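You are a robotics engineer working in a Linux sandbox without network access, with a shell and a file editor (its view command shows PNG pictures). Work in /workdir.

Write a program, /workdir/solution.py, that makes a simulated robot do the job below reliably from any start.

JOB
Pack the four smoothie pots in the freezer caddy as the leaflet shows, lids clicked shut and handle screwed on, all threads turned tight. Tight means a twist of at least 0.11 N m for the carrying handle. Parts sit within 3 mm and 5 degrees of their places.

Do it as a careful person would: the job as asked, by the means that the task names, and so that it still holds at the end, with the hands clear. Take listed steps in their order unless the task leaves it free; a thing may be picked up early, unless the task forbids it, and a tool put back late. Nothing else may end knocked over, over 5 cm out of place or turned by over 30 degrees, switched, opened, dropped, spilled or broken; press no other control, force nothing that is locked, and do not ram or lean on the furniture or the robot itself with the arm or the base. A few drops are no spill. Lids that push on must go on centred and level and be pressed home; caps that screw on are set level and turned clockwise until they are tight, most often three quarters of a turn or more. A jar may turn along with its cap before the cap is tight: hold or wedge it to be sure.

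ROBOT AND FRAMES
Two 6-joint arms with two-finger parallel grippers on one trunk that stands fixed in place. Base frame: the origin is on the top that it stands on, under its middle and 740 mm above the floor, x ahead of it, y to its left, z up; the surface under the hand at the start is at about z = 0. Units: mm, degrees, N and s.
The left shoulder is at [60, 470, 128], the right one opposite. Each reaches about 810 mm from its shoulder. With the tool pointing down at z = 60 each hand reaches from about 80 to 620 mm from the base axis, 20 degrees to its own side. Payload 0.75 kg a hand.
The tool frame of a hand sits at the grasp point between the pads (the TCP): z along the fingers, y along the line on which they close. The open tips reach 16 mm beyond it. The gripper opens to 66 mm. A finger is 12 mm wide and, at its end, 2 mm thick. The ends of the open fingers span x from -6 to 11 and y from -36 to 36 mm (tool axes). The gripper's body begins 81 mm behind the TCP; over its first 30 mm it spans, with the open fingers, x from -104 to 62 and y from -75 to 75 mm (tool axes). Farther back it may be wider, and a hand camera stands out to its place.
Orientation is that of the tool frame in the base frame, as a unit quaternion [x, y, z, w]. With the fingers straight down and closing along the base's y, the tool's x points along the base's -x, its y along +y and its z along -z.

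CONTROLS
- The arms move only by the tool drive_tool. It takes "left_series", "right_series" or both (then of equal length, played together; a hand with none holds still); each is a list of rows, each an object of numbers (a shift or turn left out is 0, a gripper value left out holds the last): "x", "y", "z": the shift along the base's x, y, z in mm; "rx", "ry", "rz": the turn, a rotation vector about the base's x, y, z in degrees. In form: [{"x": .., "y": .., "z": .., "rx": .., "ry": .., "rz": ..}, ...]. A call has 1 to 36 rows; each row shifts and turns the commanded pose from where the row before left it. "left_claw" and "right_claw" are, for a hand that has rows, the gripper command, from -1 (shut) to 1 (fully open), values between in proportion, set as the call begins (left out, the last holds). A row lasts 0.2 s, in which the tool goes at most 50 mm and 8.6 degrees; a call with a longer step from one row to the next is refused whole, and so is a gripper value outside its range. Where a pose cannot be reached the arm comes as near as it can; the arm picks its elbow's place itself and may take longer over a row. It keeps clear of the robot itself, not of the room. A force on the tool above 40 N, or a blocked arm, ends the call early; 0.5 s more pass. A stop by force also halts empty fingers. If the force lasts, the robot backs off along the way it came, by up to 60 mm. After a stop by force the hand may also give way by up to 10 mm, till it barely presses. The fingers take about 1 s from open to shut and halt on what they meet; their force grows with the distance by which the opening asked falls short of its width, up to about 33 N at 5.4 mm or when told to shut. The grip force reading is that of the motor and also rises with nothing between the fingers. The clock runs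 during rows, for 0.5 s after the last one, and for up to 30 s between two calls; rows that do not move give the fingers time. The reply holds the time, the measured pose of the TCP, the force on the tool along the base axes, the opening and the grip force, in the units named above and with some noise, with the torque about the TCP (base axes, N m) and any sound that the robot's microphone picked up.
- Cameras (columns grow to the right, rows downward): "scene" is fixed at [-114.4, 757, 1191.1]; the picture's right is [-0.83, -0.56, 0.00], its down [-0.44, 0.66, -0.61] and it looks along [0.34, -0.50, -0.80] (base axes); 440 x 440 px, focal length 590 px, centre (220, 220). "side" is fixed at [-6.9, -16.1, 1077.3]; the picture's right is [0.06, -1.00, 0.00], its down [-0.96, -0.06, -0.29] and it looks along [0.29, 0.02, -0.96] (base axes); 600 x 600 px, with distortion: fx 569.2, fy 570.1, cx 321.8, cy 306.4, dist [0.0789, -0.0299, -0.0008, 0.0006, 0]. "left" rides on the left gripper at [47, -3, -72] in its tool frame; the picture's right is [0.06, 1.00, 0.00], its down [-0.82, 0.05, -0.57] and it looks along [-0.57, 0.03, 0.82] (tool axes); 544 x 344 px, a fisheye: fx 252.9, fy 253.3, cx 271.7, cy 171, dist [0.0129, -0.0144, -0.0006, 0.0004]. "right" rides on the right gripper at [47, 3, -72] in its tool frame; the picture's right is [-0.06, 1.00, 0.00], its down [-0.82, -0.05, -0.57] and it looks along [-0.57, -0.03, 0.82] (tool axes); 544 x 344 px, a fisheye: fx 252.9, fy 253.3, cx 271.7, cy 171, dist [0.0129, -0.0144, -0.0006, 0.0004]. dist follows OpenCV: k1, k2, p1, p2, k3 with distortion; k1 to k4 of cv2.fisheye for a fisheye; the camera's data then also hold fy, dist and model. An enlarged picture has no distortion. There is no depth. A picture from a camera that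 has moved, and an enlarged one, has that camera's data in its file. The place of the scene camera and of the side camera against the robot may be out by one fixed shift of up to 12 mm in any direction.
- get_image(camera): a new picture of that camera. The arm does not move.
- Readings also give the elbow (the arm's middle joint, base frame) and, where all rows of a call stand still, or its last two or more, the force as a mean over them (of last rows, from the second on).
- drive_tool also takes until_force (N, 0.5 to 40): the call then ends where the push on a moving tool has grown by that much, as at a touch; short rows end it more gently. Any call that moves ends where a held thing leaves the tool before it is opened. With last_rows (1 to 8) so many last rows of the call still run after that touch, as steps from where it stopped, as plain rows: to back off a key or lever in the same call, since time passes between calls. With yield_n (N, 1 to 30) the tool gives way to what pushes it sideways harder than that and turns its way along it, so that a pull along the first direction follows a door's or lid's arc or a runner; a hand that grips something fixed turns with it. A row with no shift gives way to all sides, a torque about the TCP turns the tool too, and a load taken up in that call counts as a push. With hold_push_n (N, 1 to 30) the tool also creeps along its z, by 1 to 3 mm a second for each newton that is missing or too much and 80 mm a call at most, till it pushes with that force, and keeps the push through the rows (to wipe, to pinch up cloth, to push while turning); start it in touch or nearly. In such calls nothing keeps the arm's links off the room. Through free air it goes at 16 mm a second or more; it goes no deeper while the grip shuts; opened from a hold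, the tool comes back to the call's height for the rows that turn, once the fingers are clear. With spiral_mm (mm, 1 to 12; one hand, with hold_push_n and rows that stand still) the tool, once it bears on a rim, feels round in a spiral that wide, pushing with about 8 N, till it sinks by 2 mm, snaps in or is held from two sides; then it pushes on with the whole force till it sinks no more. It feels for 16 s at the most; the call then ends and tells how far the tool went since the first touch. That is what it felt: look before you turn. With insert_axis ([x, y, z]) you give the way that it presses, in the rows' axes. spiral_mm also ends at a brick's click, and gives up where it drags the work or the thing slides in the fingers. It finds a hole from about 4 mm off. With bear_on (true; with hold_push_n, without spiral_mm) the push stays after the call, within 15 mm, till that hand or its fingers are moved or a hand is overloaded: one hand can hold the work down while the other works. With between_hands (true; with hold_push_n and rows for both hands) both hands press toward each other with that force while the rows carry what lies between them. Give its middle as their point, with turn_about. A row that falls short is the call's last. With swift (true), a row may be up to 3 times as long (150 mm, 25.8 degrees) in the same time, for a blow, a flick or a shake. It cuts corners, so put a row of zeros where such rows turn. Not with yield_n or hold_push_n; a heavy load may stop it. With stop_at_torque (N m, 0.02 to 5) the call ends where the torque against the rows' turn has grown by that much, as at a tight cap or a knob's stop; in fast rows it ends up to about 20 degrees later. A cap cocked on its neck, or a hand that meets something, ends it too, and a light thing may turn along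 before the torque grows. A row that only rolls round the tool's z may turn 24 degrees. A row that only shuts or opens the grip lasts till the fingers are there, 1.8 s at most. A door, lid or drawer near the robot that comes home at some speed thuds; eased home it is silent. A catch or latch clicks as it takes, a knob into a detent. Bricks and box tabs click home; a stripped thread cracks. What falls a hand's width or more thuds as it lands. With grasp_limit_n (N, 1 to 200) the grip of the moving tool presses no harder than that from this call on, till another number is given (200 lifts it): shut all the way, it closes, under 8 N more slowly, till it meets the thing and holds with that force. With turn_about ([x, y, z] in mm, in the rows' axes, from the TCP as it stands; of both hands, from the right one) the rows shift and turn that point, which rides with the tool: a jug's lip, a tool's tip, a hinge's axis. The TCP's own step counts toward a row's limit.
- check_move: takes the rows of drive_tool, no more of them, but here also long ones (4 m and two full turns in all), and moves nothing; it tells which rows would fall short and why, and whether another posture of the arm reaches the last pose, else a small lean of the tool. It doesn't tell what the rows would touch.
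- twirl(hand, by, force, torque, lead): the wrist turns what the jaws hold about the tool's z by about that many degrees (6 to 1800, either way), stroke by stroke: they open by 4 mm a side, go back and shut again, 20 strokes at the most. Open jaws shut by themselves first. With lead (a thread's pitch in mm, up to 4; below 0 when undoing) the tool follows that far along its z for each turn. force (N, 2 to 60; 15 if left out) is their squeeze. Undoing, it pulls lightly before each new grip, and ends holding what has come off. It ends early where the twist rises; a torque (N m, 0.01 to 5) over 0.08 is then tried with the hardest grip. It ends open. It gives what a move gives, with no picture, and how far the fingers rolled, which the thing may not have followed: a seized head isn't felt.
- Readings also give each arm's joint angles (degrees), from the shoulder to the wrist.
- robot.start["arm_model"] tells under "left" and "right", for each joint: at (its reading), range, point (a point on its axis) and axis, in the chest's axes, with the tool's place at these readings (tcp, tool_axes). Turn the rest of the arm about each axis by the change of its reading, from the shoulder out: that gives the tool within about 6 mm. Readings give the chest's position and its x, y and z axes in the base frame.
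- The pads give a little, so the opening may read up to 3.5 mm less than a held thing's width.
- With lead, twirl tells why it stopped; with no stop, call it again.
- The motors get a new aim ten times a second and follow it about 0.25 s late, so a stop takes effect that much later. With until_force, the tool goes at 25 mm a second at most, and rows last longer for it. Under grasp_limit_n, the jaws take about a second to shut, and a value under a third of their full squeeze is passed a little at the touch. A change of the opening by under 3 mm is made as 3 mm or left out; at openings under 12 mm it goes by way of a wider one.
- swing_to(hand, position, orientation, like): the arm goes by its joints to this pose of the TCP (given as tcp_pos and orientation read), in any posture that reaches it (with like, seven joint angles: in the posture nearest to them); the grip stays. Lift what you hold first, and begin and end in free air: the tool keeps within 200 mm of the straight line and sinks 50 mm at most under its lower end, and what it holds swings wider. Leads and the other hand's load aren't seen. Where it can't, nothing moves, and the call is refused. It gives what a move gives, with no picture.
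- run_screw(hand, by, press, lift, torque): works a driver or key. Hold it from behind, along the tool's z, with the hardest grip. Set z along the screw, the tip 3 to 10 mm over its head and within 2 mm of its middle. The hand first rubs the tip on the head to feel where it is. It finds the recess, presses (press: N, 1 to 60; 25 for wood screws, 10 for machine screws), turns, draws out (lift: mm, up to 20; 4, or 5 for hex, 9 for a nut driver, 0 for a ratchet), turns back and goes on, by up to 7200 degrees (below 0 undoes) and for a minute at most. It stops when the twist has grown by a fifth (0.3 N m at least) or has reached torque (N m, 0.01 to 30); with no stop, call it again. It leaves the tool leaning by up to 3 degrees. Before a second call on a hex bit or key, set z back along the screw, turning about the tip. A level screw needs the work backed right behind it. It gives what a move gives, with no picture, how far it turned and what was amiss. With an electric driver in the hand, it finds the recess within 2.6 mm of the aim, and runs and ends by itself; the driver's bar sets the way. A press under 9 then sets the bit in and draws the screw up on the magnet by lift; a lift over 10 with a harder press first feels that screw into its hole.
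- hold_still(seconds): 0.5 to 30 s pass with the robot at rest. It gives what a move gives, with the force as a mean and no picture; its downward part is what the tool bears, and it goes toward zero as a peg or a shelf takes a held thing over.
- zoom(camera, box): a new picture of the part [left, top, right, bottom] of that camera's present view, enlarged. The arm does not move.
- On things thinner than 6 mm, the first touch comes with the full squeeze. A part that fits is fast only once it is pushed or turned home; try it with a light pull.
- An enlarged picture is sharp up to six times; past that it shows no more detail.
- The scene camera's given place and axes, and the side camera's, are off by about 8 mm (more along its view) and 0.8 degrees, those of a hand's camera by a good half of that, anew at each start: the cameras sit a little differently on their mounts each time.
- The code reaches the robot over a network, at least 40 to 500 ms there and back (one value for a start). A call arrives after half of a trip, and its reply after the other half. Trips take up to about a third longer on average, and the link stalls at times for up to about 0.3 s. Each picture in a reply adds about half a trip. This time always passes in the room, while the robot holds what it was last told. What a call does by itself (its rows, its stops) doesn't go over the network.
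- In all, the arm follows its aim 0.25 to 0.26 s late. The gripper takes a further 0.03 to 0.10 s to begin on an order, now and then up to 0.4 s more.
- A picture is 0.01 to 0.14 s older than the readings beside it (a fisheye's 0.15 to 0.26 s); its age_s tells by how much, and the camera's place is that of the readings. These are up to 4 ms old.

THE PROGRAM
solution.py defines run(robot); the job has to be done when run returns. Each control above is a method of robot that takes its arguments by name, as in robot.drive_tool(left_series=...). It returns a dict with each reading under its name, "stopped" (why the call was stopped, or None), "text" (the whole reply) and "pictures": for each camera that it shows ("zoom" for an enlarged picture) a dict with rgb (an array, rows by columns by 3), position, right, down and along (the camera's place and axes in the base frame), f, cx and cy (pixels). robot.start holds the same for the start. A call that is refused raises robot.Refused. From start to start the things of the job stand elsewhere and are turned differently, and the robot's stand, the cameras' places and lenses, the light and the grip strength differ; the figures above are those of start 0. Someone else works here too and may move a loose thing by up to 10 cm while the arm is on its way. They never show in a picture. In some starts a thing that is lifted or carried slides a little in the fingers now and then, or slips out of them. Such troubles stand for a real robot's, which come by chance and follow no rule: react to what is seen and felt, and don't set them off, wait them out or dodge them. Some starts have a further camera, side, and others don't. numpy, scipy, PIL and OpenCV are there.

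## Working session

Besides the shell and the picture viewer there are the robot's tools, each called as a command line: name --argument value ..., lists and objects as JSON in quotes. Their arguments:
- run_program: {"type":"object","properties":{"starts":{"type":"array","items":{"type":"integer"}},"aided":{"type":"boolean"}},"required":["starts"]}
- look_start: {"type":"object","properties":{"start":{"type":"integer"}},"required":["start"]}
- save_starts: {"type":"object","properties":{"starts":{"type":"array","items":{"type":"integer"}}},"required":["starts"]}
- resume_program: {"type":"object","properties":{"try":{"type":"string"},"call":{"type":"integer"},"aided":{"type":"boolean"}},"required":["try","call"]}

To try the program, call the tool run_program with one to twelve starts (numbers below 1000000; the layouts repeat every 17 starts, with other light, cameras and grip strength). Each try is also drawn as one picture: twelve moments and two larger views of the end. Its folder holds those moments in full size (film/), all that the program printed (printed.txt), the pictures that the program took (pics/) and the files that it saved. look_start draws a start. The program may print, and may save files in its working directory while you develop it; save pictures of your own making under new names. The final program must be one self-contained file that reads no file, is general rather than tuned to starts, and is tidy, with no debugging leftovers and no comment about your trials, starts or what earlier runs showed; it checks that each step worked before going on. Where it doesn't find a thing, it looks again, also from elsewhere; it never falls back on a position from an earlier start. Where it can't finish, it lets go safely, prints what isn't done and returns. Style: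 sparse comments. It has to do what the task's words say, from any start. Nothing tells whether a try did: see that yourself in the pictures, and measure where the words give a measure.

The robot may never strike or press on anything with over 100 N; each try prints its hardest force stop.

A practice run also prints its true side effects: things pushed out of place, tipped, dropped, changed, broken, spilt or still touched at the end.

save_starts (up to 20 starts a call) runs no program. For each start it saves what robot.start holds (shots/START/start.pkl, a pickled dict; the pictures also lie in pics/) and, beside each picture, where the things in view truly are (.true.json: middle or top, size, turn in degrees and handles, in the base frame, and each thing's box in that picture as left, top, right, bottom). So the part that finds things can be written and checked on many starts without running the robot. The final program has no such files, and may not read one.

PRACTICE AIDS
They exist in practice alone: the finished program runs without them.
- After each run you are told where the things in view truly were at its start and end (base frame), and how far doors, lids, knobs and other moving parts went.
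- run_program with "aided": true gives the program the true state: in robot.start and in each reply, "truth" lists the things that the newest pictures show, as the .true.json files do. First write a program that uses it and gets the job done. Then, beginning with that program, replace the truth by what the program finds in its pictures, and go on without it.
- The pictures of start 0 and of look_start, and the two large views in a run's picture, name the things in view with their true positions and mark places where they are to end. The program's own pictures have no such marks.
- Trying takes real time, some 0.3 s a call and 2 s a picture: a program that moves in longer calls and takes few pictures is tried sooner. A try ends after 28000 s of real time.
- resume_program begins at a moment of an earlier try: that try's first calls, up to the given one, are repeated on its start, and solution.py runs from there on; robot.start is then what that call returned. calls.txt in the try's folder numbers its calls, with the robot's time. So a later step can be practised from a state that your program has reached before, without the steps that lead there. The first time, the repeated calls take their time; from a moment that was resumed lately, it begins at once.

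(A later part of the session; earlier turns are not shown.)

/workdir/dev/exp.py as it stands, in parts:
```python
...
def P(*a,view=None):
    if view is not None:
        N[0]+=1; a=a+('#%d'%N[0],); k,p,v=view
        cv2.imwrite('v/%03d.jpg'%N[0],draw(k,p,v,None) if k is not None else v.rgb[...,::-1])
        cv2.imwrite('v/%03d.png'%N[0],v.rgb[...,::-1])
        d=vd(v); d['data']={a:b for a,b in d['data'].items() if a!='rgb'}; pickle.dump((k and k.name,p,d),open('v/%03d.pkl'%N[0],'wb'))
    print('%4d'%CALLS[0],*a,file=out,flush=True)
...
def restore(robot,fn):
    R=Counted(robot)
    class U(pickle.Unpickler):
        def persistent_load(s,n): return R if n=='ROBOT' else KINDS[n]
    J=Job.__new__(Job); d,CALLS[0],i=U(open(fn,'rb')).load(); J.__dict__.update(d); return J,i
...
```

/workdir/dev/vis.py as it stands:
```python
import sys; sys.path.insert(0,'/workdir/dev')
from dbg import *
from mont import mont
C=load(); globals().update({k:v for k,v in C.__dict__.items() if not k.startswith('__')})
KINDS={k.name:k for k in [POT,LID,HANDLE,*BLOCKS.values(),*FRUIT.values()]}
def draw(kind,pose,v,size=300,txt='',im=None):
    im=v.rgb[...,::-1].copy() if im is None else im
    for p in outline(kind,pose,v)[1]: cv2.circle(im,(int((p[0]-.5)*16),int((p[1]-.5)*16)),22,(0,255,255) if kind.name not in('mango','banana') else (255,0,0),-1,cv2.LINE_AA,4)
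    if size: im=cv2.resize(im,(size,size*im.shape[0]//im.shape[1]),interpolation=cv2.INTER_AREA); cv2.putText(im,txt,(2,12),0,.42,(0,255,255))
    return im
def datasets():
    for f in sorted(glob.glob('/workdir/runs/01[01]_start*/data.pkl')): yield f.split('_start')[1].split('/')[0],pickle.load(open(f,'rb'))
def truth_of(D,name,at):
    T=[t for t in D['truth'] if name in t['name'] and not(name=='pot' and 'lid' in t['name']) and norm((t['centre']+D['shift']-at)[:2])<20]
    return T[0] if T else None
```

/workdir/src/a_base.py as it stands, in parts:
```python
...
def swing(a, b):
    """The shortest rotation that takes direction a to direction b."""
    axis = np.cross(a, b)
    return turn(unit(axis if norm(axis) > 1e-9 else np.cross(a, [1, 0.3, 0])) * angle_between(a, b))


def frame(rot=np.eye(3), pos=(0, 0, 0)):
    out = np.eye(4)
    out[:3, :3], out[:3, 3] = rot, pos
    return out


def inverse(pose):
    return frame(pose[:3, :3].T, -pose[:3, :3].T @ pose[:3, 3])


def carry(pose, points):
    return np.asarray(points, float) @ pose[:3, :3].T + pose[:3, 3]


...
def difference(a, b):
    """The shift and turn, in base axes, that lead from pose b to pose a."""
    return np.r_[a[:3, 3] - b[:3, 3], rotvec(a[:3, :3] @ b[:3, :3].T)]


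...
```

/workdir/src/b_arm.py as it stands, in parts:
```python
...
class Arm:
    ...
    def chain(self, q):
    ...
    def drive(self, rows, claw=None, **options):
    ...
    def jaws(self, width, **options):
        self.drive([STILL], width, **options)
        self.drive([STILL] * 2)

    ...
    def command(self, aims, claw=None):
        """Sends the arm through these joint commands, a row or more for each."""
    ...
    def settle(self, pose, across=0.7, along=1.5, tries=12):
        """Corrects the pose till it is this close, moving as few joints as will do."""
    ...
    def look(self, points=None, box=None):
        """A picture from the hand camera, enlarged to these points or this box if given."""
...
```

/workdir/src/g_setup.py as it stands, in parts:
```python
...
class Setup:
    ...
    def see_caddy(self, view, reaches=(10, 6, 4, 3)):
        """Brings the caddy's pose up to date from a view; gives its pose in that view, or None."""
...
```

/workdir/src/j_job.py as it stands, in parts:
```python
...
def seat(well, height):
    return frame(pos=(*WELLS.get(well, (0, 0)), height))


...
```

```bash
cd /workdir; cat runs/021_start0/out.txt; tail -5 runs/021_start0/calls.txt; cat runs/021_start0/printed.txt
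```

```text
 664    text twirl ['fingers rolled: 312.0', 'strokes: 7', 'stopped: the arm has no room for the strokes']
 664 clock: 1119.8
left_tcp_pos: [248.6, 5.5, 139.9]
left_orientation: [0.948, -0.317, -0.002, -0.004]
left_contact_force: [0.5, -3.3, 0.5]
left_moment: [0.0, -0.27, 0.04]
left_width: 34.5
left_gripper_force: 13.4
left_joint angles: [68.0, 30.5, 0.0, 62.8, -0.2, 87.3, -149.0]
left_elbow: [136.0, 281.0, 355.9]
right_tcp_pos: [249.4, -376.1, 231.4]
right_orientation: [-0.207, 0.978, -0.013, -0.006]
right_contact_force: [-0.3, -0.6, -0.2]
right_moment: [0.01, 0.02, 0.05]
right_width: 66.0
right_gripper_force: 0.0
right_joint angles: [27.5, -27.3, 0.0, 115.6, -1.2, 92.8, 3.5]
right_elbow: [-15.0, -508.9, 421.9]
chest position: [-0.1, -0.1, 127.9]
chest axes: [[1.0, 0.0, 0.0], [0.0, 1.0, 0.0], [0.0, 0.0, 1.0]]
fingers rolled: 312.0
strokes: 7
stopped: the arm has no room for the strokes [   2.48   -4.22    0.84   -0.16    1.98 -149.37] {'stopped': 'the arm has no room for the strokes', 'clock': 1119.8, 'left_tcp_pos': [248.6, 5.5, 139.9], 'left_orientation': [0.948, -0.317, -0.002, -0.004], 'left_contact_force': [0.5, -3.3, 0.5], 'left_moment': [0.0, -0.27, 0.04], 'left_width': 34.5, 'left_gripper_force': 13.4, 'left_joint angles': [68.0, 30.5, 0.0, 62.8, -0.2, 87.3, -149.0], 'left_elbow': [136.0, 281.0, 355.9], 'chest position': [-0.1, -0.1, 127.9], 'chest axes': [[1.0, 0.0, 0.0], [0.0, 1.0, 0.0], [0.0, 0.0, 1.0]], 'fingers rolled': 312.0, 'strokes': 7, 'truth': [{'name': 'freezer caddy', 'centre': [251.0, 6.0, 24.0], 'size': [190.0, 190.0, 48.0], 'yaw': -170.0, 'tilt': 0, 'foot_top_z': [0.0, 48.0]}, {'name': 'freezer pot', 'centre': [200.0, 43.0, 45.0], 'size': [53.0, 53.0, 62.0], 'yaw': 158.0, 'tilt': 0, 'foot_top_z': [14.0, 76.0]}, {'name': 'frozen spinach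 block', 'centre': [301.0, -29.0, 29.0], 'size': [41.0, 41.0, 22.0], 'yaw': -158.0, 'tilt': 0, 'foot_top_z': [18.0, 40.0]}, {'name': 'banana chunk', 'centre': [300.0, -30.0, 52.0], 'size': [28.0, 28.0, 24.0], 'yaw': 4.0, 'tilt': 0, 'foot_top_z': [40.0, 64.0]}, {'name': 'freezer pot', 'centre': [215.0, -44.0, 45.0], 'size': [53.0, 53.0, 62.0], 'yaw': -64.0, 'tilt': 0, 'foot_top_z': [14.0, 76.0]}, {'name': 'frozen carrot block', 'centre': [213.0, -45.0, 29.0], 'size': [41.0, 41.0, 22.0], 'yaw': 125.0, 'tilt': 0, 'foot_top_z': [18.0, 40.0]}, {'name': 'mango cube', 'centre': [213.0, -45.0, 51.0], 'size': [22.0, 22.0, 22.0], 'yaw': 10.0, 'tilt': 0, 'foot_top_z': [40.0, 62.0]}, {'name': 'freezer pot', 'centre': [286.0, 57.0, 45.0], 'size': [53.0, 53.0, 62.0], 'yaw': -112.0, 'tilt': 0, 'foot_top_z': [14.0, 76.0]}, {'name': 'frozen raspberry block', 'centre': [285.0, 54.0, 29.0], 'size': [41.0, 41.0, 22.0], 'yaw': -113.0, 'tilt': 0, 'foot_top_z': [18.0, 40.0]}, {'name': 'hulled strawberry', 'centre': [288.0, 61.0, 54.0], 'size': [29.0, 28.0, 27.0], 'yaw': 175.0, 'tilt': 0, 'foot_top_z': [40.0, 67.0]}, {'name': 'freezer pot', 'centre': [302.0, -29.0, 45.0], 'size': [53.0, 53.0, 62.0], 'yaw': 67.0, 'tilt': 0, 'foot_top_z': [14.0, 76.0]}, {'name': 'frozen blueberry block', 'centre': [200.0, 42.0, 29.0], 'size': [41.0, 41.0, 22.0], 'yaw': 43.0, 'tilt': 0, 'foot_top_z': [18.0, 40.0]}, {'name': 'kiwi chunk', 'centre': [200.0, 41.0, 49.0], 'size': [32.0, 32.0, 18.0], 'yaw': -129.0, 'tilt': 0, 'foot_top_z': [40.0, 58.0]}, {'name': 'pot lid', 'centre': [200.0, 43.0, 75.0], 'size': [59.0, 59.0, 12.0], 'yaw': -9.0, 'tilt': 0, 'foot_top_z': [69.0, 81.0]}, {'name': 'pot lid', 'centre': [286.0, 57.0, 75.0], 'size': [59.0, 59.0, 12.0], 'yaw': 163.0, 'tilt': 0, 'foot_top_z': [69.0, 81.0]}, {'name':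 'pot lid', 'centre': [215.0, -44.0, 75.0], 'size': [59.0, 59.0, 12.0], 'yaw': 63.0, 'tilt': 0, 'foot_top_z': [69.0, 81.0]}]}
 665   caddy 108 121 [-0.68  0.82 -0.22 -0.   -0.03 -0.51]
 665 handle 0.4800603604790814 [-0.06  0.07 87.79] #1
662 1063.0 s drive_tool
663 1063.1 s zoom
664 1119.8 s twirl
665 1119.9 s zoom
666 1120.2 s get_image
```

View /workdir/runs/021_start0/film.png

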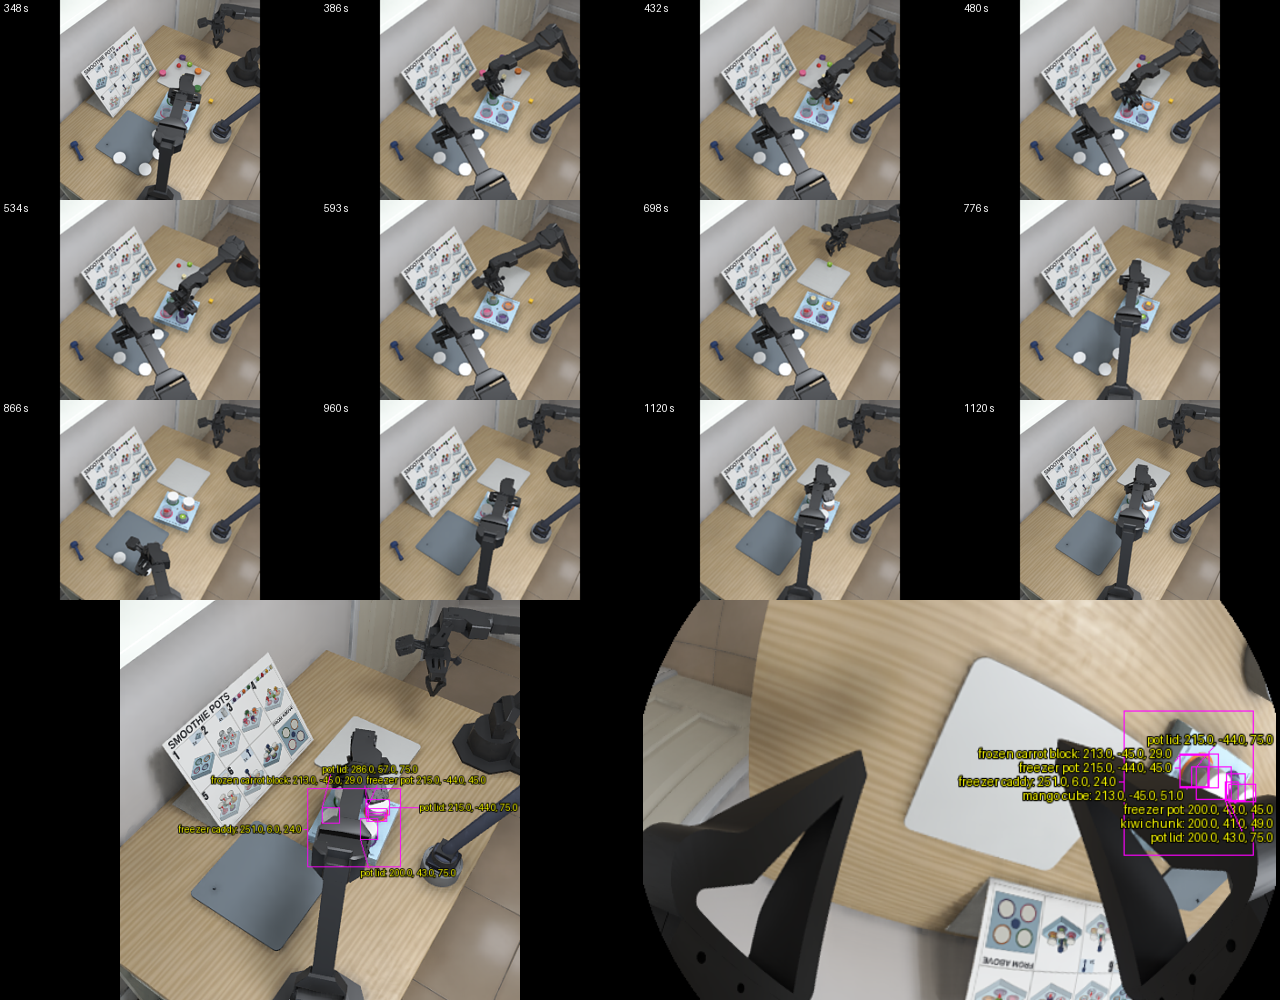

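```bash
cd /workdir; cat > solution.py <<'E'
import sys
sys.path.insert(0,'/workdir/dev')
from exp import *
def run(robot):
    J,_=restore(robot,'/workdir/runs/019_start0/end.pkl'); arm=J.arms[0]; cad=J.room.caddy; h=arm.load
    P(arm.limits)
    def obs():
        v=arm.look(box=[112,0,432,320]); c=J.see_caddy(v)
        pose,s=fit(HANDLE,[v],c@seat('stud',87),(.3,.3,3,.3,.3,1)); P('handle',s,(inverse(c)@pose)[:3,3],'caddy',difference(c,cad),view=(HANDLE,pose,v))
        return c
    def lead(q,force):
        pose, points, axes = arm.chain(q)
        l = np.cross(axes, carry(pose, [0, 0, TIP]) - points) @ -UP * force / 1000 / STIFFNESS
        return q + l + arm.lag(q, np.clip(l / 0.5, -1, 1))
    total=0; hits=0
    for stroke in range(4):
        aim=lead(arm.q,4); arm.command([aim]*2)
        while aim[5]>-135:
            step=3 if hits else 15
            aims=[aim-np.eye(6)[5]*step*(i+1)/3 for i in range(3)]; aim=aims[-1]; arm.command(aims); total+=step
            m=arm.reply['left_moment']; P(total,'q6 %.1f lag %.2f'%(arm.q[5],aim[5]-arm.q[5]),'z %.1f'%arm.pose[2,3],arm.force,m,arm.width,arm.sounds)
            if abs(m[2])>0.07:
                hits+=1
                if hits%4==1: obs()
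                if hits>24: return
        c=obs(); arm.jaws(44); q=arm.q.copy(); q[5]=145
        a=q+arm.lag(q,0); arm.command(list(np.linspace(arm.aim,a,37)[1:])+[a]*2); c=obs()
        tool=arm.pose; goal=frame(swing(tool[:3,2],-UP)@tool[:3,:3]); goal[:3,3]=carry(c,[0,0,87])-goal[:3,:3]@h.grip.held[:3,3]
        P('regrip',difference(goal,tool),arm.settle(goal,0.7,1.5,5)); arm.jaws(0,grasp_limit_n=14)
E

```

```text
(no output)
```

resume_program --try "019_start0" --call 663

```text
start 0: the program ran to its end; ended at 1240 s after 144 calls; force stops 0; side effects: pots handle is still touched; picture: runs/022_start0/film.png
truly, at the start (base frame, mm): freezer caddy middle [251.0, 6.0, 24.0], turned -170.0 degrees; freezer pot middle [467.0, 333.0, 39.0], turned 172.0 degrees; frozen spinach block middle [237.0, -195.0, 19.0], turned -163.0 degrees; banana chunk middle [346.0, -229.0, 20.0], turned -16.0 degrees; freezer pot middle [440.0, 180.0, 39.0], turned -90.0 degrees; frozen carrot block middle [298.0, -317.0, 19.0], turned 88.0 degrees; mango cube middle [133.0, -161.0, 11.0], turned 3.0 degrees; freezer pot middle [350.0, 270.0, 39.0], turned -90.0 degrees; frozen raspberry block middle [467.0, -186.0, 19.0], turned -164.0 degrees; hulled strawberry middle [420.0, -296.0, 22.0], turned 130.0 degrees; freezer pot middle [350.0, 197.0, 39.0], turned 68.0 degrees; frozen blueberry block middle [437.0, -370.0, 16.0], turned -41.0 degrees; kiwi chunk middle [369.0, -340.0, 17.0], turned -179.0 degrees; pot lid middle [342.0, 385.0, 14.0], turned 6.0 degrees; pot lid middle [209.0, 365.0, 13.0], turned 175.0 degrees; pot lid middle [199.0, 265.0, 11.0], turned 100.0 degrees
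truly, at the end (base frame, mm): freezer caddy middle [251.0, 6.0, 24.0], turned -170.0 degrees; freezer pot middle [200.0, 43.0, 45.0], turned 158.0 degrees; freezer pot middle [215.0, -44.0, 45.0], turned -64.0 degrees; frozen carrot block middle [213.0, -45.0, 29.0], turned 125.0 degrees; mango cube middle [213.0, -45.0, 51.0], turned 10.0 degrees; freezer pot middle [286.0, 57.0, 45.0], turned -112.0 degrees; frozen raspberry block middle [285.0, 54.0, 29.0], turned -113.0 degrees; kiwi chunk middle [200.0, 41.0, 49.0], turned -129.0 degrees; pot lid middle [200.0, 43.0, 75.0], turned -9.0 degrees; pot lid middle [286.0, 57.0, 75.0], turned 163.0 degrees; pot lid middle [215.0, -44.0, 75.0], turned 63.0 degrees; pot lid middle [302.0, -30.0, 75.0], turned -99.0 degrees; carrying handle middle [251.0, 6.0, 89.0], turned -160.0 degrees; white chopping board middle [350.0, -240.0, 4.0], turned -90.0 degrees; grey board middle [350.0, 270.0, 10.0], turned -90.0 degrees; freezer pot leaflet middle [615.0, 10.0, 133.0], turned -90.0 degrees
```

```bash
cd /workdir; cut -c5-130 runs/022_start0/out.txt | sed 's/  */ /g'
```

```text
 [[-175. 175.]
04. 70.]
 2. 178.]
75. 175.]
05. 126.]
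75. 175.]]
 15 q6 -14.5 lag -0.58 z 138.5 [-1.1 1.2 8.1] [0.12, 0.0, 0.06] 34.5 []
 30 q6 -29.5 lag -0.58 z 138.3 [ 1. -2.8 10.4] [0.2, 0.01, 0.07] 34.3 []
 45 q6 -44.3 lag -0.78 z 138.2 [-6.8 15.6 1.8] [-0.52, -0.3, 0.08] 34.3 []
 caddy 96 114 [-0.64 0.05 0.24 -0.32 -0.07 -0.77]
 handle 0.4901613546137442 [-0.27 0.11 88.73] caddy [-0.64 0.05 0.24 -0.32 -0.07 -0.77] #1
 48 q6 -47.5 lag -0.58 z 138.2 [ 1.5 -2.7 10.1] [0.25, 0.05, 0.05] 34.3 []
 51 q6 -50.4 lag -0.68 z 138.0 [ 6.7 -15.1 16.5] [0.3, 0.1, 0.04] 34.3 []
 54 q6 -53.6 lag -0.48 z 138.0 [ 7. -15.5 16.7] [0.33, 0.16, 0.05] 34.3 []
 57 q6 -56.6 lag -0.48 z 138.1 [ 6.2 -15.2 17.4] [0.33, 0.13, 0.06] 34.3 []
 60 q6 -59.7 lag -0.38 z 138.1 [ 6.9 -15.4 18.2] [0.36, 0.16, 0.06] 34.3 []
 63 q6 -62.5 lag -0.58 z 138.1 [-3.2 8.8 2.6] [-0.51, -0.26, 0.07] 34.3 []
 66 q6 -65.5 lag -0.58 z 138.1 [-3.6 8.3 3. ] [-0.44, -0.29, 0.05] 34.3 []
 69 q6 -68.3 lag -0.78 z 138.1 [-3.2 11.3 2. ] [-0.6, -0.26, 0.08] 34.3 []
 72 q6 -71.6 lag -0.48 z 138.1 [-3.3 9.9 2.9] [-0.57, -0.22, 0.05] 34.3 []
 75 q6 -74.6 lag -0.48 z 137.9 [-4.4 8.1 3.7] [-0.46, -0.27, 0.05] 34.3 []
 78 q6 -77.4 lag -0.68 z 138.0 [-4.8 11.7 1. ] [-0.61, -0.29, 0.06] 34.3 []
 81 q6 -80.3 lag -0.78 z 138.0 [-4.9 10.1 2. ] [-0.5, -0.27, 0.06] 34.3 []
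 84 q6 -83.4 lag -0.68 z 137.9 [-4.5 11.3 2.3] [-0.5, -0.24, 0.06] 34.3 []
 87 q6 -86.6 lag -0.48 z 137.8 [ 0.6 -0.6 7.1] [-0.29, -0.13, 0.07] 34.3 []
 90 q6 -89.3 lag -0.78 z 137.8 [ 4.6 -11.3 15.4] [0.37, 0.28, 0.08] 34.3 []
 93 q6 -92.6 lag -0.48 z 137.7 [ 0.6 -2. 7.5] [-0.14, -0.03, 0.06] 34.3 []
 96 q6 -95.4 lag -0.68 z 137.7 [ 1.7 -3.9 9.2] [0.04, -0.01, 0.07] 34.3 []
 99 q6 -98.5 lag -0.58 z 137.7 [ 1.8 -3.8 8.6] [0.09, -0.03, 0.06] 34.3 []
 102 q6 -101.7 lag -0.38 z 137.6 [ 1.6 -4.7 8.7] [0.31, 0.06, 0.04] 34.3 []
 105 q6 -104.6 lag -0.48 z 137.6 [ 0.9 -3.7 8.7] [0.3, 0.02, 0.06] 34.3 []
 108 q6 -107.6 lag -0.48 z 137.6 [ 1.7 -1. 7.1] [0.25, 0.09, 0.08] 34.3 []
 111 q6 -110.6 lag -0.48 z 137.5 [ 2.5 -5.6 8.6] [0.32, 0.05, 0.07] 34.3 []
 114 q6 -113.6 lag -0.48 z 137.5 [ 1.7 -4.5 7.9] [0.33, 0.0, 0.09] 34.3 []
 caddy 97 105 [-0.15 0.49 -0.27 -0.02 0.06 0.68]
 handle 0.5009494625550565 [-0.08 0.1 88.57] caddy [-0.8 0.53 -0.27 -0.02 0.06 -0.08] #2
 117 q6 -116.6 lag -0.48 z 137.5 [ 1.9 -4.4 7.9] [0.36, 0.05, 0.05] 34.3 []
 120 q6 -119.5 lag -0.58 z 137.5 [ 2.3 -4.5 8.5] [0.28, 0.02, 0.08] 34.3 []
 123 q6 -122.7 lag -0.38 z 137.5 [ 1.2 -4.2 8.6] [0.32, -0.01, 0.04] 34.3 []
 126 q6 -125.8 lag -0.28 z 137.5 [ 1.7 -4.1 8.1] [0.42, 0.04, 0.09] 34.3 []
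 129 q6 -128.8 lag -0.28 z 137.4 [ 1.6 -4.5 8.9] [0.43, -0.01, 0.06] 34.3 []
 132 q6 -131.6 lag -0.48 z 137.4 [ 0.4 -4.7 7.9] [0.36, 0.01, 0.04] 34.3 []
 135 q6 -134.7 lag -0.38 z 137.4 [ 7. -16.3 13.8] [0.36, 0.05, 0.09] 34.3 []
 caddy 98 109 [-0.01 0.25 -0.16 -0.08 0.18 -0.03]
 handle 0.4439827167027228 [-0.04 0.15 88.59] caddy [-0.8 0.78 -0.16 -0.08 0.18 -0.12] #3
 caddy 109 116 [ 0.35 0.19 -0.3 0.22 -0.13 0.05]
 handle 0.43185726476036257 [ 0. 0.09 88.59] caddy [-0.46 0.97 -0.3 0.22 -0.13 -0.06] #4
 regrip [-3.06 1.77 -1.09 -0.16 0.16 0. ] [ 0.12 0.27 -1.74 -0.14 -0.68 1.3 ]
 138 q6 139.9 lag -0.18 z 137.8 [ 0. -0.6 12.4] [0.3, 0.04, 0.05] 34.5 []
 141 q6 137.0 lag -0.28 z 137.6 [ 2.2 -9.1 14.4] [0.31, -0.01, 0.05] 34.5 []
 144 q6 134.3 lag -0.58 z 137.4 [ 3.4 -11.6 17. ] [0.41, 0.12, 0.01] 34.5 []
 147 q6 131.2 lag -0.48 z 137.4 [ 2.9 -7.8 15. ] [0.4, 0.07, 0.07] 34.5 []
 150 q6 128.1 lag -0.38 z 137.5 [-3.1 4. 7.8] [-0.05, -0.1, 0.05] 34.5 []
 153 q6 125.3 lag -0.58 z 137.5 [-2.3 4.8 8.7] [-0.03, -0.13, 0.02] 34.5 []
 156 q6 122.0 lag -0.28 z 137.5 [ 2.6 -8.6 15.1] [0.27, 0.01, 0.07] 34.5 []
 159 q6 119.2 lag -0.48 z 137.4 [ 2.4 -7.8 14.2] [0.32, -0.01, 0.03] 34.5 []
 162 q6 116.3 lag -0.58 z 137.4 [-2.4 5. 8.2] [-0.03, -0.09, 0.03] 34.5 []
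 165 q6 112.9 lag -0.18 z 137.4 [-2.5 4.7 9.3] [-0.12, -0.14, 0.03] 34.5 []
 168 q6 109.9 lag -0.18 z 137.3 [-1.6 2.2 10.5] [-0.06, -0.11, 0.04] 34.5 []
 171 q6 107.2 lag -0.48 z 137.3 [-3.2 3.9 8.7] [-0.07, -0.11, 0.05] 34.5 []
 174 q6 103.8 lag -0.08 z 137.3 [-2.2 4.8 8.3] [-0.11, -0.15, 0.04] 34.5 []
 177 q6 100.9 lag -0.18 z 137.3 [-2.2 5.3 9.2] [-0.11, -0.14, 0.05] 34.5 []
 180 q6 98.2 lag -0.48 z 137.0 [-2.9 5.2 8.2] [-0.12, -0.16, 0.08] 34.5 []
 caddy 95 111 [ 0.42 -0.06 -0.05 -0.05 -0.33 0.06]
 handle 0.4480113620067667 [-0.06 0.15 88.39] caddy [-0.03 0.91 -0.05 -0.05 -0.33 -0. ] #5
 183 q6 95.2 lag -0.48 z 137.0 [-2.8 5. 8.5] [-0.05, -0.13, 0.04] 34.5 []
 186 q6 91.9 lag -0.18 z 137.0 [-3.3 3.5 8.9] [-0.13, -0.17, 0.07] 34.5 []
 189 q6 88.8 lag -0.08 z 137.0 [-2.3 2.4 9.6] [-0.09, -0.18, 0.04] 34.5 []
 192 q6 86.0 lag -0.28 z 137.0 [-2.6 5. 8.1] [-0.05, -0.15, 0.06] 34.5 []
 195 q6 82.9 lag -0.18 z 136.9 [-7.8 13.7 4.1] [-0.25, -0.21, 0.07] 34.5 []
 198 q6 80.0 lag -0.28 z 137.0 [-3.6 6. 8. ] [-0.14, -0.15, 0.04] 34.5 []
 201 q6 77.1 lag -0.38 z 137.0 [-6.8 17.7 2.4] [-0.22, -0.2, 0.08] 34.5 []
 204 q6 73.9 lag -0.18 z 137.0 [-2.3 4.4 8.7] [-0.07, -0.13, 0.07] 34.5 []
 207 q6 71.0 lag -0.28 z 136.9 [-3.1 4.1 8.4] [-0.07, -0.15, 0.06] 34.5 []
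 210 q6 68.0 lag -0.28 z 136.9 [-3.8 4.6 8.1] [-0.07, -0.21, 0.07] 34.5 []
 213 q6 65.0 lag -0.28 z 136.9 [-1.4 3.4 9. ] [-0.06, -0.15, 0.08] 34.5 []
 216 q6 61.8 lag -0.08 z 136.6 [-8.2 16. 3.4] [-0.14, -0.14, 0.03] 34.5 []
 219 q6 59.0 lag -0.28 z 136.8 [-8.3 17.9 1. ] [-0.3, -0.22, 0.06] 34.5 []
 222 q6 56.0 lag -0.28 z 136.6 [-6.9 16.5 2.7] [-0.22, -0.21, 0.04] 34.5 []
 225 q6 52.8 lag -0.08 z 136.7 [-5. 9.2 5.6] [-0.23, -0.14, 0.06] 34.5 []
 228 q6 49.9 lag -0.18 z 136.6 [-8.5 18.3 1.6] [-0.25, -0.22, 0.08] 34.5 []
 231 q6 47.0 lag -0.28 z 136.5 [ 0.3 -2.1 13.3] [0.32, 0.11, 0.09] 34.5 []
 caddy 100 116 [ 0.2 -0.43 -0.14 -0.05 -0.25 -0.13]
 handle 0.4892986820159721 [ 0.02 -0.12 88.16] caddy [ 0.16 0.48 -0.14 -0.05 -0.25 -0.14] #6
 234 q6 44.0 lag -0.28 z 136.4 [-4.7 7.9 6.6] [-0.15, -0.13, 0.04] 34.5 []
 237 q6 40.9 lag -0.18 z 136.4 [-6.7 12. 4.9] [-0.24, -0.17, 0.05] 34.5 []
 240 q6 37.9 lag -0.18 z 136.4 [-0.4 -1.8 12.6] [0.37, 0.14, 0.08] 34.5 []
 243 q6 35.1 lag -0.38 z 136.4 [ 1.3 -5.8 15.5] [0.52, 0.17, 0.05] 34.5 []
 246 q6 31.9 lag -0.18 z 136.3 [ 2.6 -6.8 16.1] [0.54, 0.2, 0.08] 34.5 []
 249 q6 28.8 lag -0.08 z 136.3 [ 0.2 -2.4 13.7] [0.33, 0.14, 0.08] 34.5 []
 252 q6 26.0 lag -0.28 z 136.3 [ 0.5 -3.1 13. ] [0.46, 0.19, 0.06] 34.5 []
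 255 q6 23.0 lag -0.28 z 136.3 [ 0.8 -1.3 12.2] [0.35, 0.15, 0.04] 34.5 []
 258 q6 19.9 lag -0.18 z 136.2 [-0.9 -0.8 13.5] [0.38, 0.17, 0.06] 34.5 []
 261 q6 17.2 lag -0.48 z 136.4 [-0.7 0.1 12.2] [0.43, 0.16, 0.04] 34.5 []
 264 q6 13.9 lag -0.18 z 136.4 [-1. -0.5 11.5] [0.37, 0.15, 0.09] 34.5 []
 caddy 94 109 [-0.19 -0.12 -0.2 -0.23 -0.01 -0.01]
 handle 0.48805393660724744 [ 0.08 -0.06 87.98] caddy [-0.03 0.36 -0.2 -0.23 -0.01 -0.15] #7
 267 q6 10.8 lag -0.08 z 136.4 [-0.1 -0.7 12.8] [0.35, 0.18, 0.04] 34.5 []
 270 q6 8.1 lag -0.38 z 136.4 [ 0. -1. 12.3] [0.4, 0.17, 0.02] 34.5 []
 273 q6 5.1 lag -0.38 z 136.3 [ 0.6 -0.8 12.2] [0.38, 0.18, 0.04] 34.5 []
 276 q6 1.9 lag -0.18 z 136.2 [-0.2 -0.5 12.3] [0.46, 0.18, 0.07] 34.5 []
 279 q6 -1.0 lag -0.28 z 136.2 [-0.4 -0.7 12.4] [0.39, 0.15, 0.05] 34.5 []
 282 q6 -4.0 lag -0.28 z 136.1 [ 0.7 0. 12. ] [0.41, 0.21, 0.03] 34.5 []
 285 q6 -6.8 lag -0.48 z 136.3 [ 0.2 -0.5 12.5] [0.39, 0.15, 0.06] 34.5 []
 288 q6 -10.1 lag -0.18 z 136.2 [-0.2 0.4 12.1] [0.43, 0.2, 0.08] 34.5 []
 291 q6 -13.1 lag -0.18 z 136.1 [-0.2 -1. 13.1] [0.41, 0.16, 0.04] 34.5 []
 294 q6 -15.8 lag -0.48 z 136.0 [ 0.6 -0.7 12.3] [0.4, 0.17, 0.05] 34.5 []
 297 q6 -18.7 lag -0.58 z 136.0 [-0.1 -0.1 11.8] [0.39, 0.17, 0.05] 34.5 []
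 300 q6 -21.9 lag -0.38 z 135.9 [-0.4 -0.1 12.5] [0.33, 0.18, 0.05] 34.5 []
 303 q6 -25.0 lag -0.28 z 136.0 [ 0.5 0. 12.4] [0.36, 0.2, 0.07] 34.5 []
 306 q6 -28.1 lag -0.18 z 135.9 [ 0.1 -1.1 12.3] [0.41, 0.19, 0.07] 34.5 []
 309 q6 -30.9 lag -0.38 z 135.9 [ 0.3 -0.9 13.5] [0.39, 0.2, 0.07] 34.5 []
 312 q6 -33.9 lag -0.38 z 135.8 [-0.3 -1.3 12.4] [0.43, 0.24, 0.04] 34.5 []
 315 q6 -36.8 lag -0.48 z 135.8 [ 0. -1.1 13.5] [0.35, 0.2, 0.06] 34.5 []
 318 q6 -39.9 lag -0.38 z 135.6 [ 4.6 -11.5 17.4] [0.42, 0.26, 0.04] 34.5 []
 321 q6 -43.1 lag -0.18 z 135.6 [ 1. -2.4 13.4] [0.39, 0.22, 0.07] 34.5 []
 324 q6 -45.7 lag -0.58 z 135.5 [ 5.3 -11.6 18.8] [0.39, 0.24, 0.07] 34.5 []
 327 q6 -48.9 lag -0.38 z 135.5 [-3.3 5.8 5.1] [-0.31, -0.12, 0.05] 34.5 []
 330 q6 -52.0 lag -0.28 z 135.4 [-6.4 14.6 0.2] [-0.52, -0.17, 0.08] 34.5 []
 333 q6 -54.8 lag -0.48 z 135.4 [ 3.6 -8.8 14.4] [0.38, 0.24, 0.07] 34.5 []
 336 q6 -57.8 lag -0.48 z 135.4 [ 4.7 -9.1 14.5] [0.39, 0.25, 0.04] 34.5 []
 339 q6 -60.8 lag -0.48 z 135.3 [ 3.2 -6.5 13. ] [0.41, 0.27, 0.03] 34.5 []
 342 q6 -63.7 lag -0.58 z 135.3 [-6.1 14.4 2.1] [-0.47, -0.16, 0.08] 34.5 []
 345 q6 -67.0 lag -0.28 z 135.3 [-6.9 17.6 -0.6] [-0.5, -0.16, 0.08] 34.5 []
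 caddy 102 105 [-0.61 -0.75 -0.21 -0.14 0.11 0.02]
 handle 0.48857300213987004 [-0.16 -0.03 87.86] caddy [-0.64 -0.39 -0.21 -0.14 0.11 -0.13] #8
 348 q6 -70.1 lag -0.18 z 135.2 [ 4.3 -11.7 16.5] [0.5, 0.04, 0.04] 34.5 []
 351 q6 -72.6 lag -0.68 z 135.1 [ 3.7 -6.3 15.1] [0.41, 0.29, 0.03] 34.5 []
 354 q6 -75.9 lag -0.38 z 135.1 [-3.4 8. 3.4] [-0.4, -0.11, 0.06] 34.5 []
 357 q6 -78.9 lag -0.38 z 135.0 [ 3.9 -9.5 14.8] [0.41, 0.27, 0.06] 34.5 []
 360 q6 -81.7 lag -0.58 z 135.0 [ 3.7 -9. 15.3] [0.44, 0.27, 0.07] 34.5 []
 363 q6 -85.0 lag -0.28 z 135.0 [ 3.8 -8.9 14.8] [0.44, 0.25, 0.06] 34.5 []
 366 q6 -88.1 lag -0.18 z 135.0 [-6.8 15. 1.1] [-0.42, -0.14, 0.03] 34.5 []
 369 q6 -90.6 lag -0.68 z 135.0 [ 4. -9.3 14.9] [0.42, 0.26, 0.02] 34.5 []
 372 q6 -93.8 lag -0.48 z 135.0 [ 4.4 -9.4 15.2] [0.42, 0.26, 0.07] 34.5 []
 375 q6 -96.9 lag -0.38 z 134.9 [ 3.5 -8.2 14.8] [0.42, 0.32, 0.11] 34.5 []
 378 q6 -99.8 lag -0.48 z 134.9 [-1.6 2.4 7.3] [-0.18, -0.07, 0.08] 34.5 []
 381 q6 -103.1 lag -0.18 z 134.9 [-6.8 15.2 0.6] [-0.42, -0.16, 0.05] 34.5 []
 384 q6 -106.0 lag -0.28 z 134.9 [-6.1 14.7 0.9] [-0.42, -0.18, 0.04] 34.7 []
 387 q6 -108.8 lag -0.48 z 134.9 [ 3.6 -9. 13.9] [0.43, 0.28, 0.05] 34.7 []
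 390 q6 -111.9 lag -0.38 z 134.7 [ 1.8 -5.6 11.4] [-0.05, 0.04, 0.08] 34.7 []
 393 q6 -114.7 lag -0.58 z 134.7 [-0.8 2.3 7.3] [-0.07, -0.04, 0.03] 34.7 []
 396 q6 -117.9 lag -0.38 z 134.7 [-1.5 2.8 7.6] [-0.1, 0.01, 0.06] 34.7 []
 399 q6 -120.7 lag -0.58 z 134.7 [-1.9 1.7 6.5] [0.02, -0.01, 0.06] 34.7 []
 402 q6 -124.0 lag -0.28 z 134.7 [-2. 1.5 6.8] [0.09, -0.01, 0.09] 34.7 []
 caddy 95 105 [-0.04 0.64 -0.04 -0.02 0.26 -0.05]
 handle 0.4429323865476886 [-0.01 0.16 87.59] caddy [-0.68 0.24 -0.04 -0.02 0.26 -0.17] #9
```

```bash
cd /workdir; cat > solution.py <<'E'
import sys
sys.path.insert(0,'/workdir/dev')
from exp import *
def run(robot):
    J,_=restore(robot,'/workdir/runs/019_start0/end.pkl'); arm=J.arms[0]; cad=J.room.caddy; h=arm.load
    def obs():
        v=arm.look(box=[112,0,432,320]); c=J.see_caddy(v)
        pose,s=fit(HANDLE,[v],c@seat('stud',87),(.3,.3,3,.3,.3,1)); P('handle %.2f'%s,(inverse(c)@pose)[:3,3],'caddy',difference(c,cad),view=(HANDLE,pose,v))
        return c
    def lead(q,force):
        pose, points, axes = arm.chain(q)
        l = np.cross(axes, carry(pose, [0, 0, TIP]) - points) @ -UP * force / 1000 / STIFFNESS
        return q + l + arm.lag(q, np.clip(l / 0.5, -1, 1))
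    total=0; E5=np.eye(6)[5]
    for stroke in range(6):
        aim=lead(arm.q,2); arm.command([aim]*2); q0=arm.q[5]
        n=min(36,int((aim[5]+150)/4)); stopped=False
        while n>0:
            ax=arm.chain(aim)[2][5]
            try: arm.drive([np.r_[0,0,0,-ax*4]]*n,stop_at_torque=0.1); aim=aim-E5*4*n; arm.aim=aim
            except Trouble as t: stopped=True; P(t); break
            n=min(36,int((aim[5]+150)/4))
        total+=q0-arm.q[5]; P('stroke',total,arm.q,arm.reply['left_moment'],arm.force,arm.pose[2,3]); c=obs()
        if stopped: break
        arm.jaws(44); q=arm.q.copy(); q[5]=150
        a=q+arm.lag(q,0); arm.command(list(np.linspace(arm.aim,a,37)[1:])+[a]*2); c=obs()
        tool=arm.pose; goal=frame(swing(tool[:3,2],-UP)@tool[:3,:3]); goal[:3,3]=carry(c,[0,0,87])-goal[:3,:3]@h.grip.held[:3,3]
        P('regrip',difference(goal,tool),arm.settle(goal,0.7,1.5,5)); arm.jaws(0,grasp_limit_n=25)
    ax=arm.chain(aim)[2][5]
    for i in range(30):
        arm.drive([np.r_[0,0,0,-ax*1]]*2+[STILL]*3)
        P(i,'q6 %.1f'%arm.q[5],'z %.1f'%arm.pose[2,3],arm.force,arm.reply['left_moment'],arm.width,arm.sounds)
        if i%5==4: obs()
E

```

```text
(no output)
```

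resume_program --try "019_start0" --call 663

```text
start 0: the program ran to its end; ended at 1272 s after 102 calls; force stops 0; side effects: pots handle is still touched; picture: runs/023_start0/film.png
truly, at the start (base frame, mm): freezer caddy middle [251.0, 6.0, 24.0], turned -170.0 degrees; freezer pot middle [467.0, 333.0, 39.0], turned 172.0 degrees; frozen spinach block middle [237.0, -195.0, 19.0], turned -163.0 degrees; banana chunk middle [346.0, -229.0, 20.0], turned -16.0 degrees; freezer pot middle [440.0, 180.0, 39.0], turned -90.0 degrees; frozen carrot block middle [298.0, -317.0, 19.0], turned 88.0 degrees; mango cube middle [133.0, -161.0, 11.0], turned 3.0 degrees; freezer pot middle [350.0, 270.0, 39.0], turned -90.0 degrees; frozen raspberry block middle [467.0, -186.0, 19.0], turned -164.0 degrees; hulled strawberry middle [420.0, -296.0, 22.0], turned 130.0 degrees; freezer pot middle [350.0, 197.0, 39.0], turned 68.0 degrees; frozen blueberry block middle [437.0, -370.0, 16.0], turned -41.0 degrees; kiwi chunk middle [369.0, -340.0, 17.0], turned -179.0 degrees; pot lid middle [342.0, 385.0, 14.0], turned 6.0 degrees; pot lid middle [209.0, 365.0, 13.0], turned 175.0 degrees; pot lid middle [199.0, 265.0, 11.0], turned 100.0 degrees
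truly, at the end (base frame, mm): freezer caddy middle [249.0, 9.0, 24.0], turned -172.0 degrees; freezer pot middle [199.0, 47.0, 45.0], turned 156.0 degrees; frozen spinach block middle [298.0, -28.0, 29.0], turned -160.0 degrees; banana chunk middle [296.0, -29.0, 52.0], turned 2.0 degrees; freezer pot middle [211.0, -40.0, 45.0], turned -66.0 degrees; frozen carrot block middle [209.0, -41.0, 29.0], turned 123.0 degrees; mango cube middle [209.0, -41.0, 51.0], turned 8.0 degrees; freezer pot middle [285.0, 58.0, 45.0], turned -114.0 degrees; frozen raspberry block middle [284.0, 56.0, 29.0], turned -115.0 degrees; hulled strawberry middle [288.0, 62.0, 54.0], turned 173.0 degrees; freezer pot middle [298.0, -28.0, 45.0], turned 65.0 degrees; frozen blueberry block middle [198.0, 46.0, 29.0], turned 41.0 degrees; kiwi chunk middle [198.0, 46.0, 49.0], turned -131.0 degrees; pot lid middle [199.0, 47.0, 75.0], turned -11.0 degrees; pot lid middle [285.0, 58.0, 75.0], turned 161.0 degrees; pot lid middle [211.0, -40.0, 75.0], turned 61.0 degrees
```

```bash
cd /workdir; cut -c5-150 runs/023_start0/out.txt | sed 's/  */ /g' | grep -v '^ caddy'
```

```text
 stroke 147.70000359231244 [ 67.68 30.69 62.7 0.19 86.81 -147.6 ] [0.48, -0.13, 0.03] [ 2.3 -7.3 4.3] 137.7889751746971
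 handle 0.49 [-0.1 0.09 88.34] caddy [-1.16 0.98 -0.09 0.02 0.07 -0.31] #1
 handle 0.46 [-0.1 0.13 88.52] caddy [-0.74 1.02 -0.06 0.1 -0.08 -0.19] #2
 regrip [-2.31 1.55 -4.44 -0.29 0.02 0. ] [ 0.09 0.89 -1.15 -0.46 -0.48 -0.06]
 stroke 443.40000111183747 [ 67.62 30.78 62.79 0.41 86.9 -145.7 ] [0.6, -0.2, 0.02] [ 1.1 -3.8 5.9] 136.46425011925652
 handle 0.42 [-0.12 0.01 87.65] caddy [-0.99 0.8 -0.11 -0.02 0.04 -0.47] #3
 handle 0.37 [ 0.01 -0.01 87.41] caddy [-0.67 1.2 -0.18 0.11 -0.12 -0.18] #4
 regrip [-0.53 0.85 -0.8 -0.59 -0.45 -0. ] [ 0.04 0.59 0.66 0.25 -0.2 -0.01]
 stroke 739.1000029755546 [ 67.6 30. 64.7 0.6 85.1 -145.9] [0.05, -0.17, 0.05] [ 2. -4.2 2.8] 133.4030680071136
 handle 0.44 [-0. 0.1 86.56] caddy [-1.05 1.03 -0.25 0. 0.14 -0.73] #5
 handle 0.41 [-0.28 0.02 85.89] caddy [-0.69 1.28 0.15 -0.01 -0.45 -0.17] #6
 regrip [-0.26 -0.79 3.51 -0.12 -0.34 0. ] [-0.22 -0.29 -0.11 0.61 -0.04 0.32]
 stroke 1035.1000043329777 [ 67.61 29.22 65.82 0.8 84.11 -146.5 ] [0.23, 0.17, 0.04] [ 3.3 -11.6 7.3] 134.3655077767856
 handle 0.45 [-0.09 0.09 85.32] caddy [-1.76 1.59 -0.16 -0.01 0.13 -0.7 ] #7
 handle 0.38 [-0.03 0.09 85.05] caddy [-1.31 1.77 0.04 -0.03 -0.28 -0.5 ] #8
 regrip [-0.68 -1.5 2.55 0.64 -0.35 0. ] [-0.25 -0.81 -0.3 0.64 -0.02 0.53]
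 text drive_tool ['stopped in row 13 (left hand): the torque grew by the amount asked; the commanded pose is now the measured one']
 the left arm was stopped: stopped in row 13 (left hand): the torque grew by the amount asked; the commanded pose is now the measured one
 stroke 1084.6000055493962 [67.41 29.02 65.93 0.9 83.91 99.5 ] [0.61, 0.13, -0.17] [ 5. -13.2 7.7] 135.51007508169462
 handle 0.45 [ 0.01 0.11 85.52] caddy [-0.82 1.65 -0.14 0.04 -0.38 -0.06] #9
 0 q6 98.9 z 135.4 [ 2.4 -8.1 4. ] [0.5, 0.4, 0.18] 34.0 []
 1 q6 97.0 z 135.3 [ 3.6 -7.8 4. ] [0.52, 0.39, 0.18] 34.0 []
 2 q6 94.9 z 135.3 [ 3.5 -6.7 3.7] [0.58, 0.39, 0.2] 34.0 []
 3 q6 93.1 z 135.4 [-6.3 13.9 -2.2] [-0.51, -0.11, 0.24] 34.0 []
 4 q6 90.9 z 135.4 [ 2.4 -6.9 4.1] [0.46, 0.34, 0.24] 34.0 []
 handle 0.46 [ 0.02 0.06 85.3 ] caddy [-0.99 1.62 -0.09 -0.01 -0.31 -0.45] #10
 5 q6 89.3 z 135.3 [ 1.1 -3.2 -0.3] [0.3, 0.21, 0.25] 34.0 []
 6 q6 87.3 z 135.4 [ 0.9 -2.5 0.7] [0.2, 0.21, 0.23] 34.0 []
 7 q6 85.4 z 135.4 [ 1.3 -2.7 0.1] [0.28, 0.2, 0.24] 34.0 []
 8 q6 83.9 z 135.4 [ 0.6 -3.8 1.1] [0.25, 0.21, 0.44] 34.0 []
 9 q6 82.4 z 135.4 [ 0. -1.4 0.1] [0.23, 0.13, 0.54] 34.0 []
 handle 0.48 [ 0.13 0.04 85.67] caddy [-1.12 1.82 -0.43 -0. -0.2 -0.54] #11
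 10 q6 80.2 z 135.4 [-5. 12.1 -0.3] [-0.38, -0.05, 0.57] 34.0 []
 11 q6 78.0 z 135.5 [-5.7 12.8 -0.2] [-0.37, -0.01, 0.5] 34.3 []
 12 q6 75.8 z 135.5 [-3.3 7. 0.5] [-0.16, -0.04, 0.52] 34.3 []
 13 q6 73.7 z 135.5 [ 1.9 -4.6 1.8] [0.23, 0.16, 0.44] 34.3 []
 14 q6 71.5 z 135.5 [ 1.2 -4.6 1.8] [0.29, 0.2, 0.37] 34.0 []
 handle 0.44 [ 0.13 -0.03 85.36] caddy [-1.6 2.33 -0.31 -0.04 -0.18 -1.22] #12
 15 q6 69.8 z 135.5 [ 2.1 -2.5 1.3] [0.23, 0.14, 0.38] 34.0 []
 16 q6 67.6 z 135.6 [ 1.3 -3.9 2.1] [0.18, 0.22, 0.45] 34.0 []
 17 q6 66.0 z 135.6 [ 1.4 -4.3 1.9] [0.32, 0.19, 0.5] 34.0 []
 18 q6 64.3 z 135.6 [ 0.8 -3.3 2.2] [0.32, 0.23, 0.52] 34.0 []
 19 q6 62.2 z 135.7 [ 0.9 -1.1 1.2] [-0.07, 0.16, 0.62] 34.0 []
 handle 0.48 [ 0.17 -0.04 85.08] caddy [-1.96 2.84 -0.13 -0.05 -0.1 -1.56] #13
 20 q6 60.1 z 135.7 [-4.2 7.8 -0.6] [-0.2, -0.08, 0.51] 34.3 []
 21 q6 58.0 z 135.8 [-3.7 6.5 0.8] [-0.22, -0.06, 0.49] 34.3 []
 22 q6 55.6 z 135.8 [ 1.4 -4.3 2.1] [0.22, 0.15, 0.48] 34.3 []
 23 q6 53.2 z 135.9 [-2.6 6.1 -0.2] [-0.1, 0.01, 0.38] 34.0 []
 24 q6 51.6 z 135.7 [-3.3 6.6 0.8] [-0.09, 0.0, 0.35] 34.0 []
 handle 0.48 [ 0.08 -0.1 85.52] caddy [-2.33 2.78 -0.08 -0.06 -0.27 -1.77] #14
 25 q6 49.8 z 135.9 [-3.1 5.8 0.3] [-0.04, 0.05, 0.42] 34.0 []
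 26 q6 48.0 z 136.0 [-4.3 7.2 0.4] [-0.09, 0.01, 0.49] 34.0 []
 27 q6 46.1 z 136.0 [-2.8 5.7 0.6] [-0.04, 0.01, 0.55] 34.0 []
 28 q6 44.1 z 136.0 [ 0.1 -4. 1. ] [0.26, 0.15, 0.6] 34.0 []
 29 q6 42.1 z 136.0 [-4.6 8.4 -0.1] [-0.2, -0.05, 0.55] 34.0 []
 handle 0.51 [ 0.04 -0.19 85.05] caddy [-2.44 2.72 0.01 -0.1 -0.28 -1.93] #15
```

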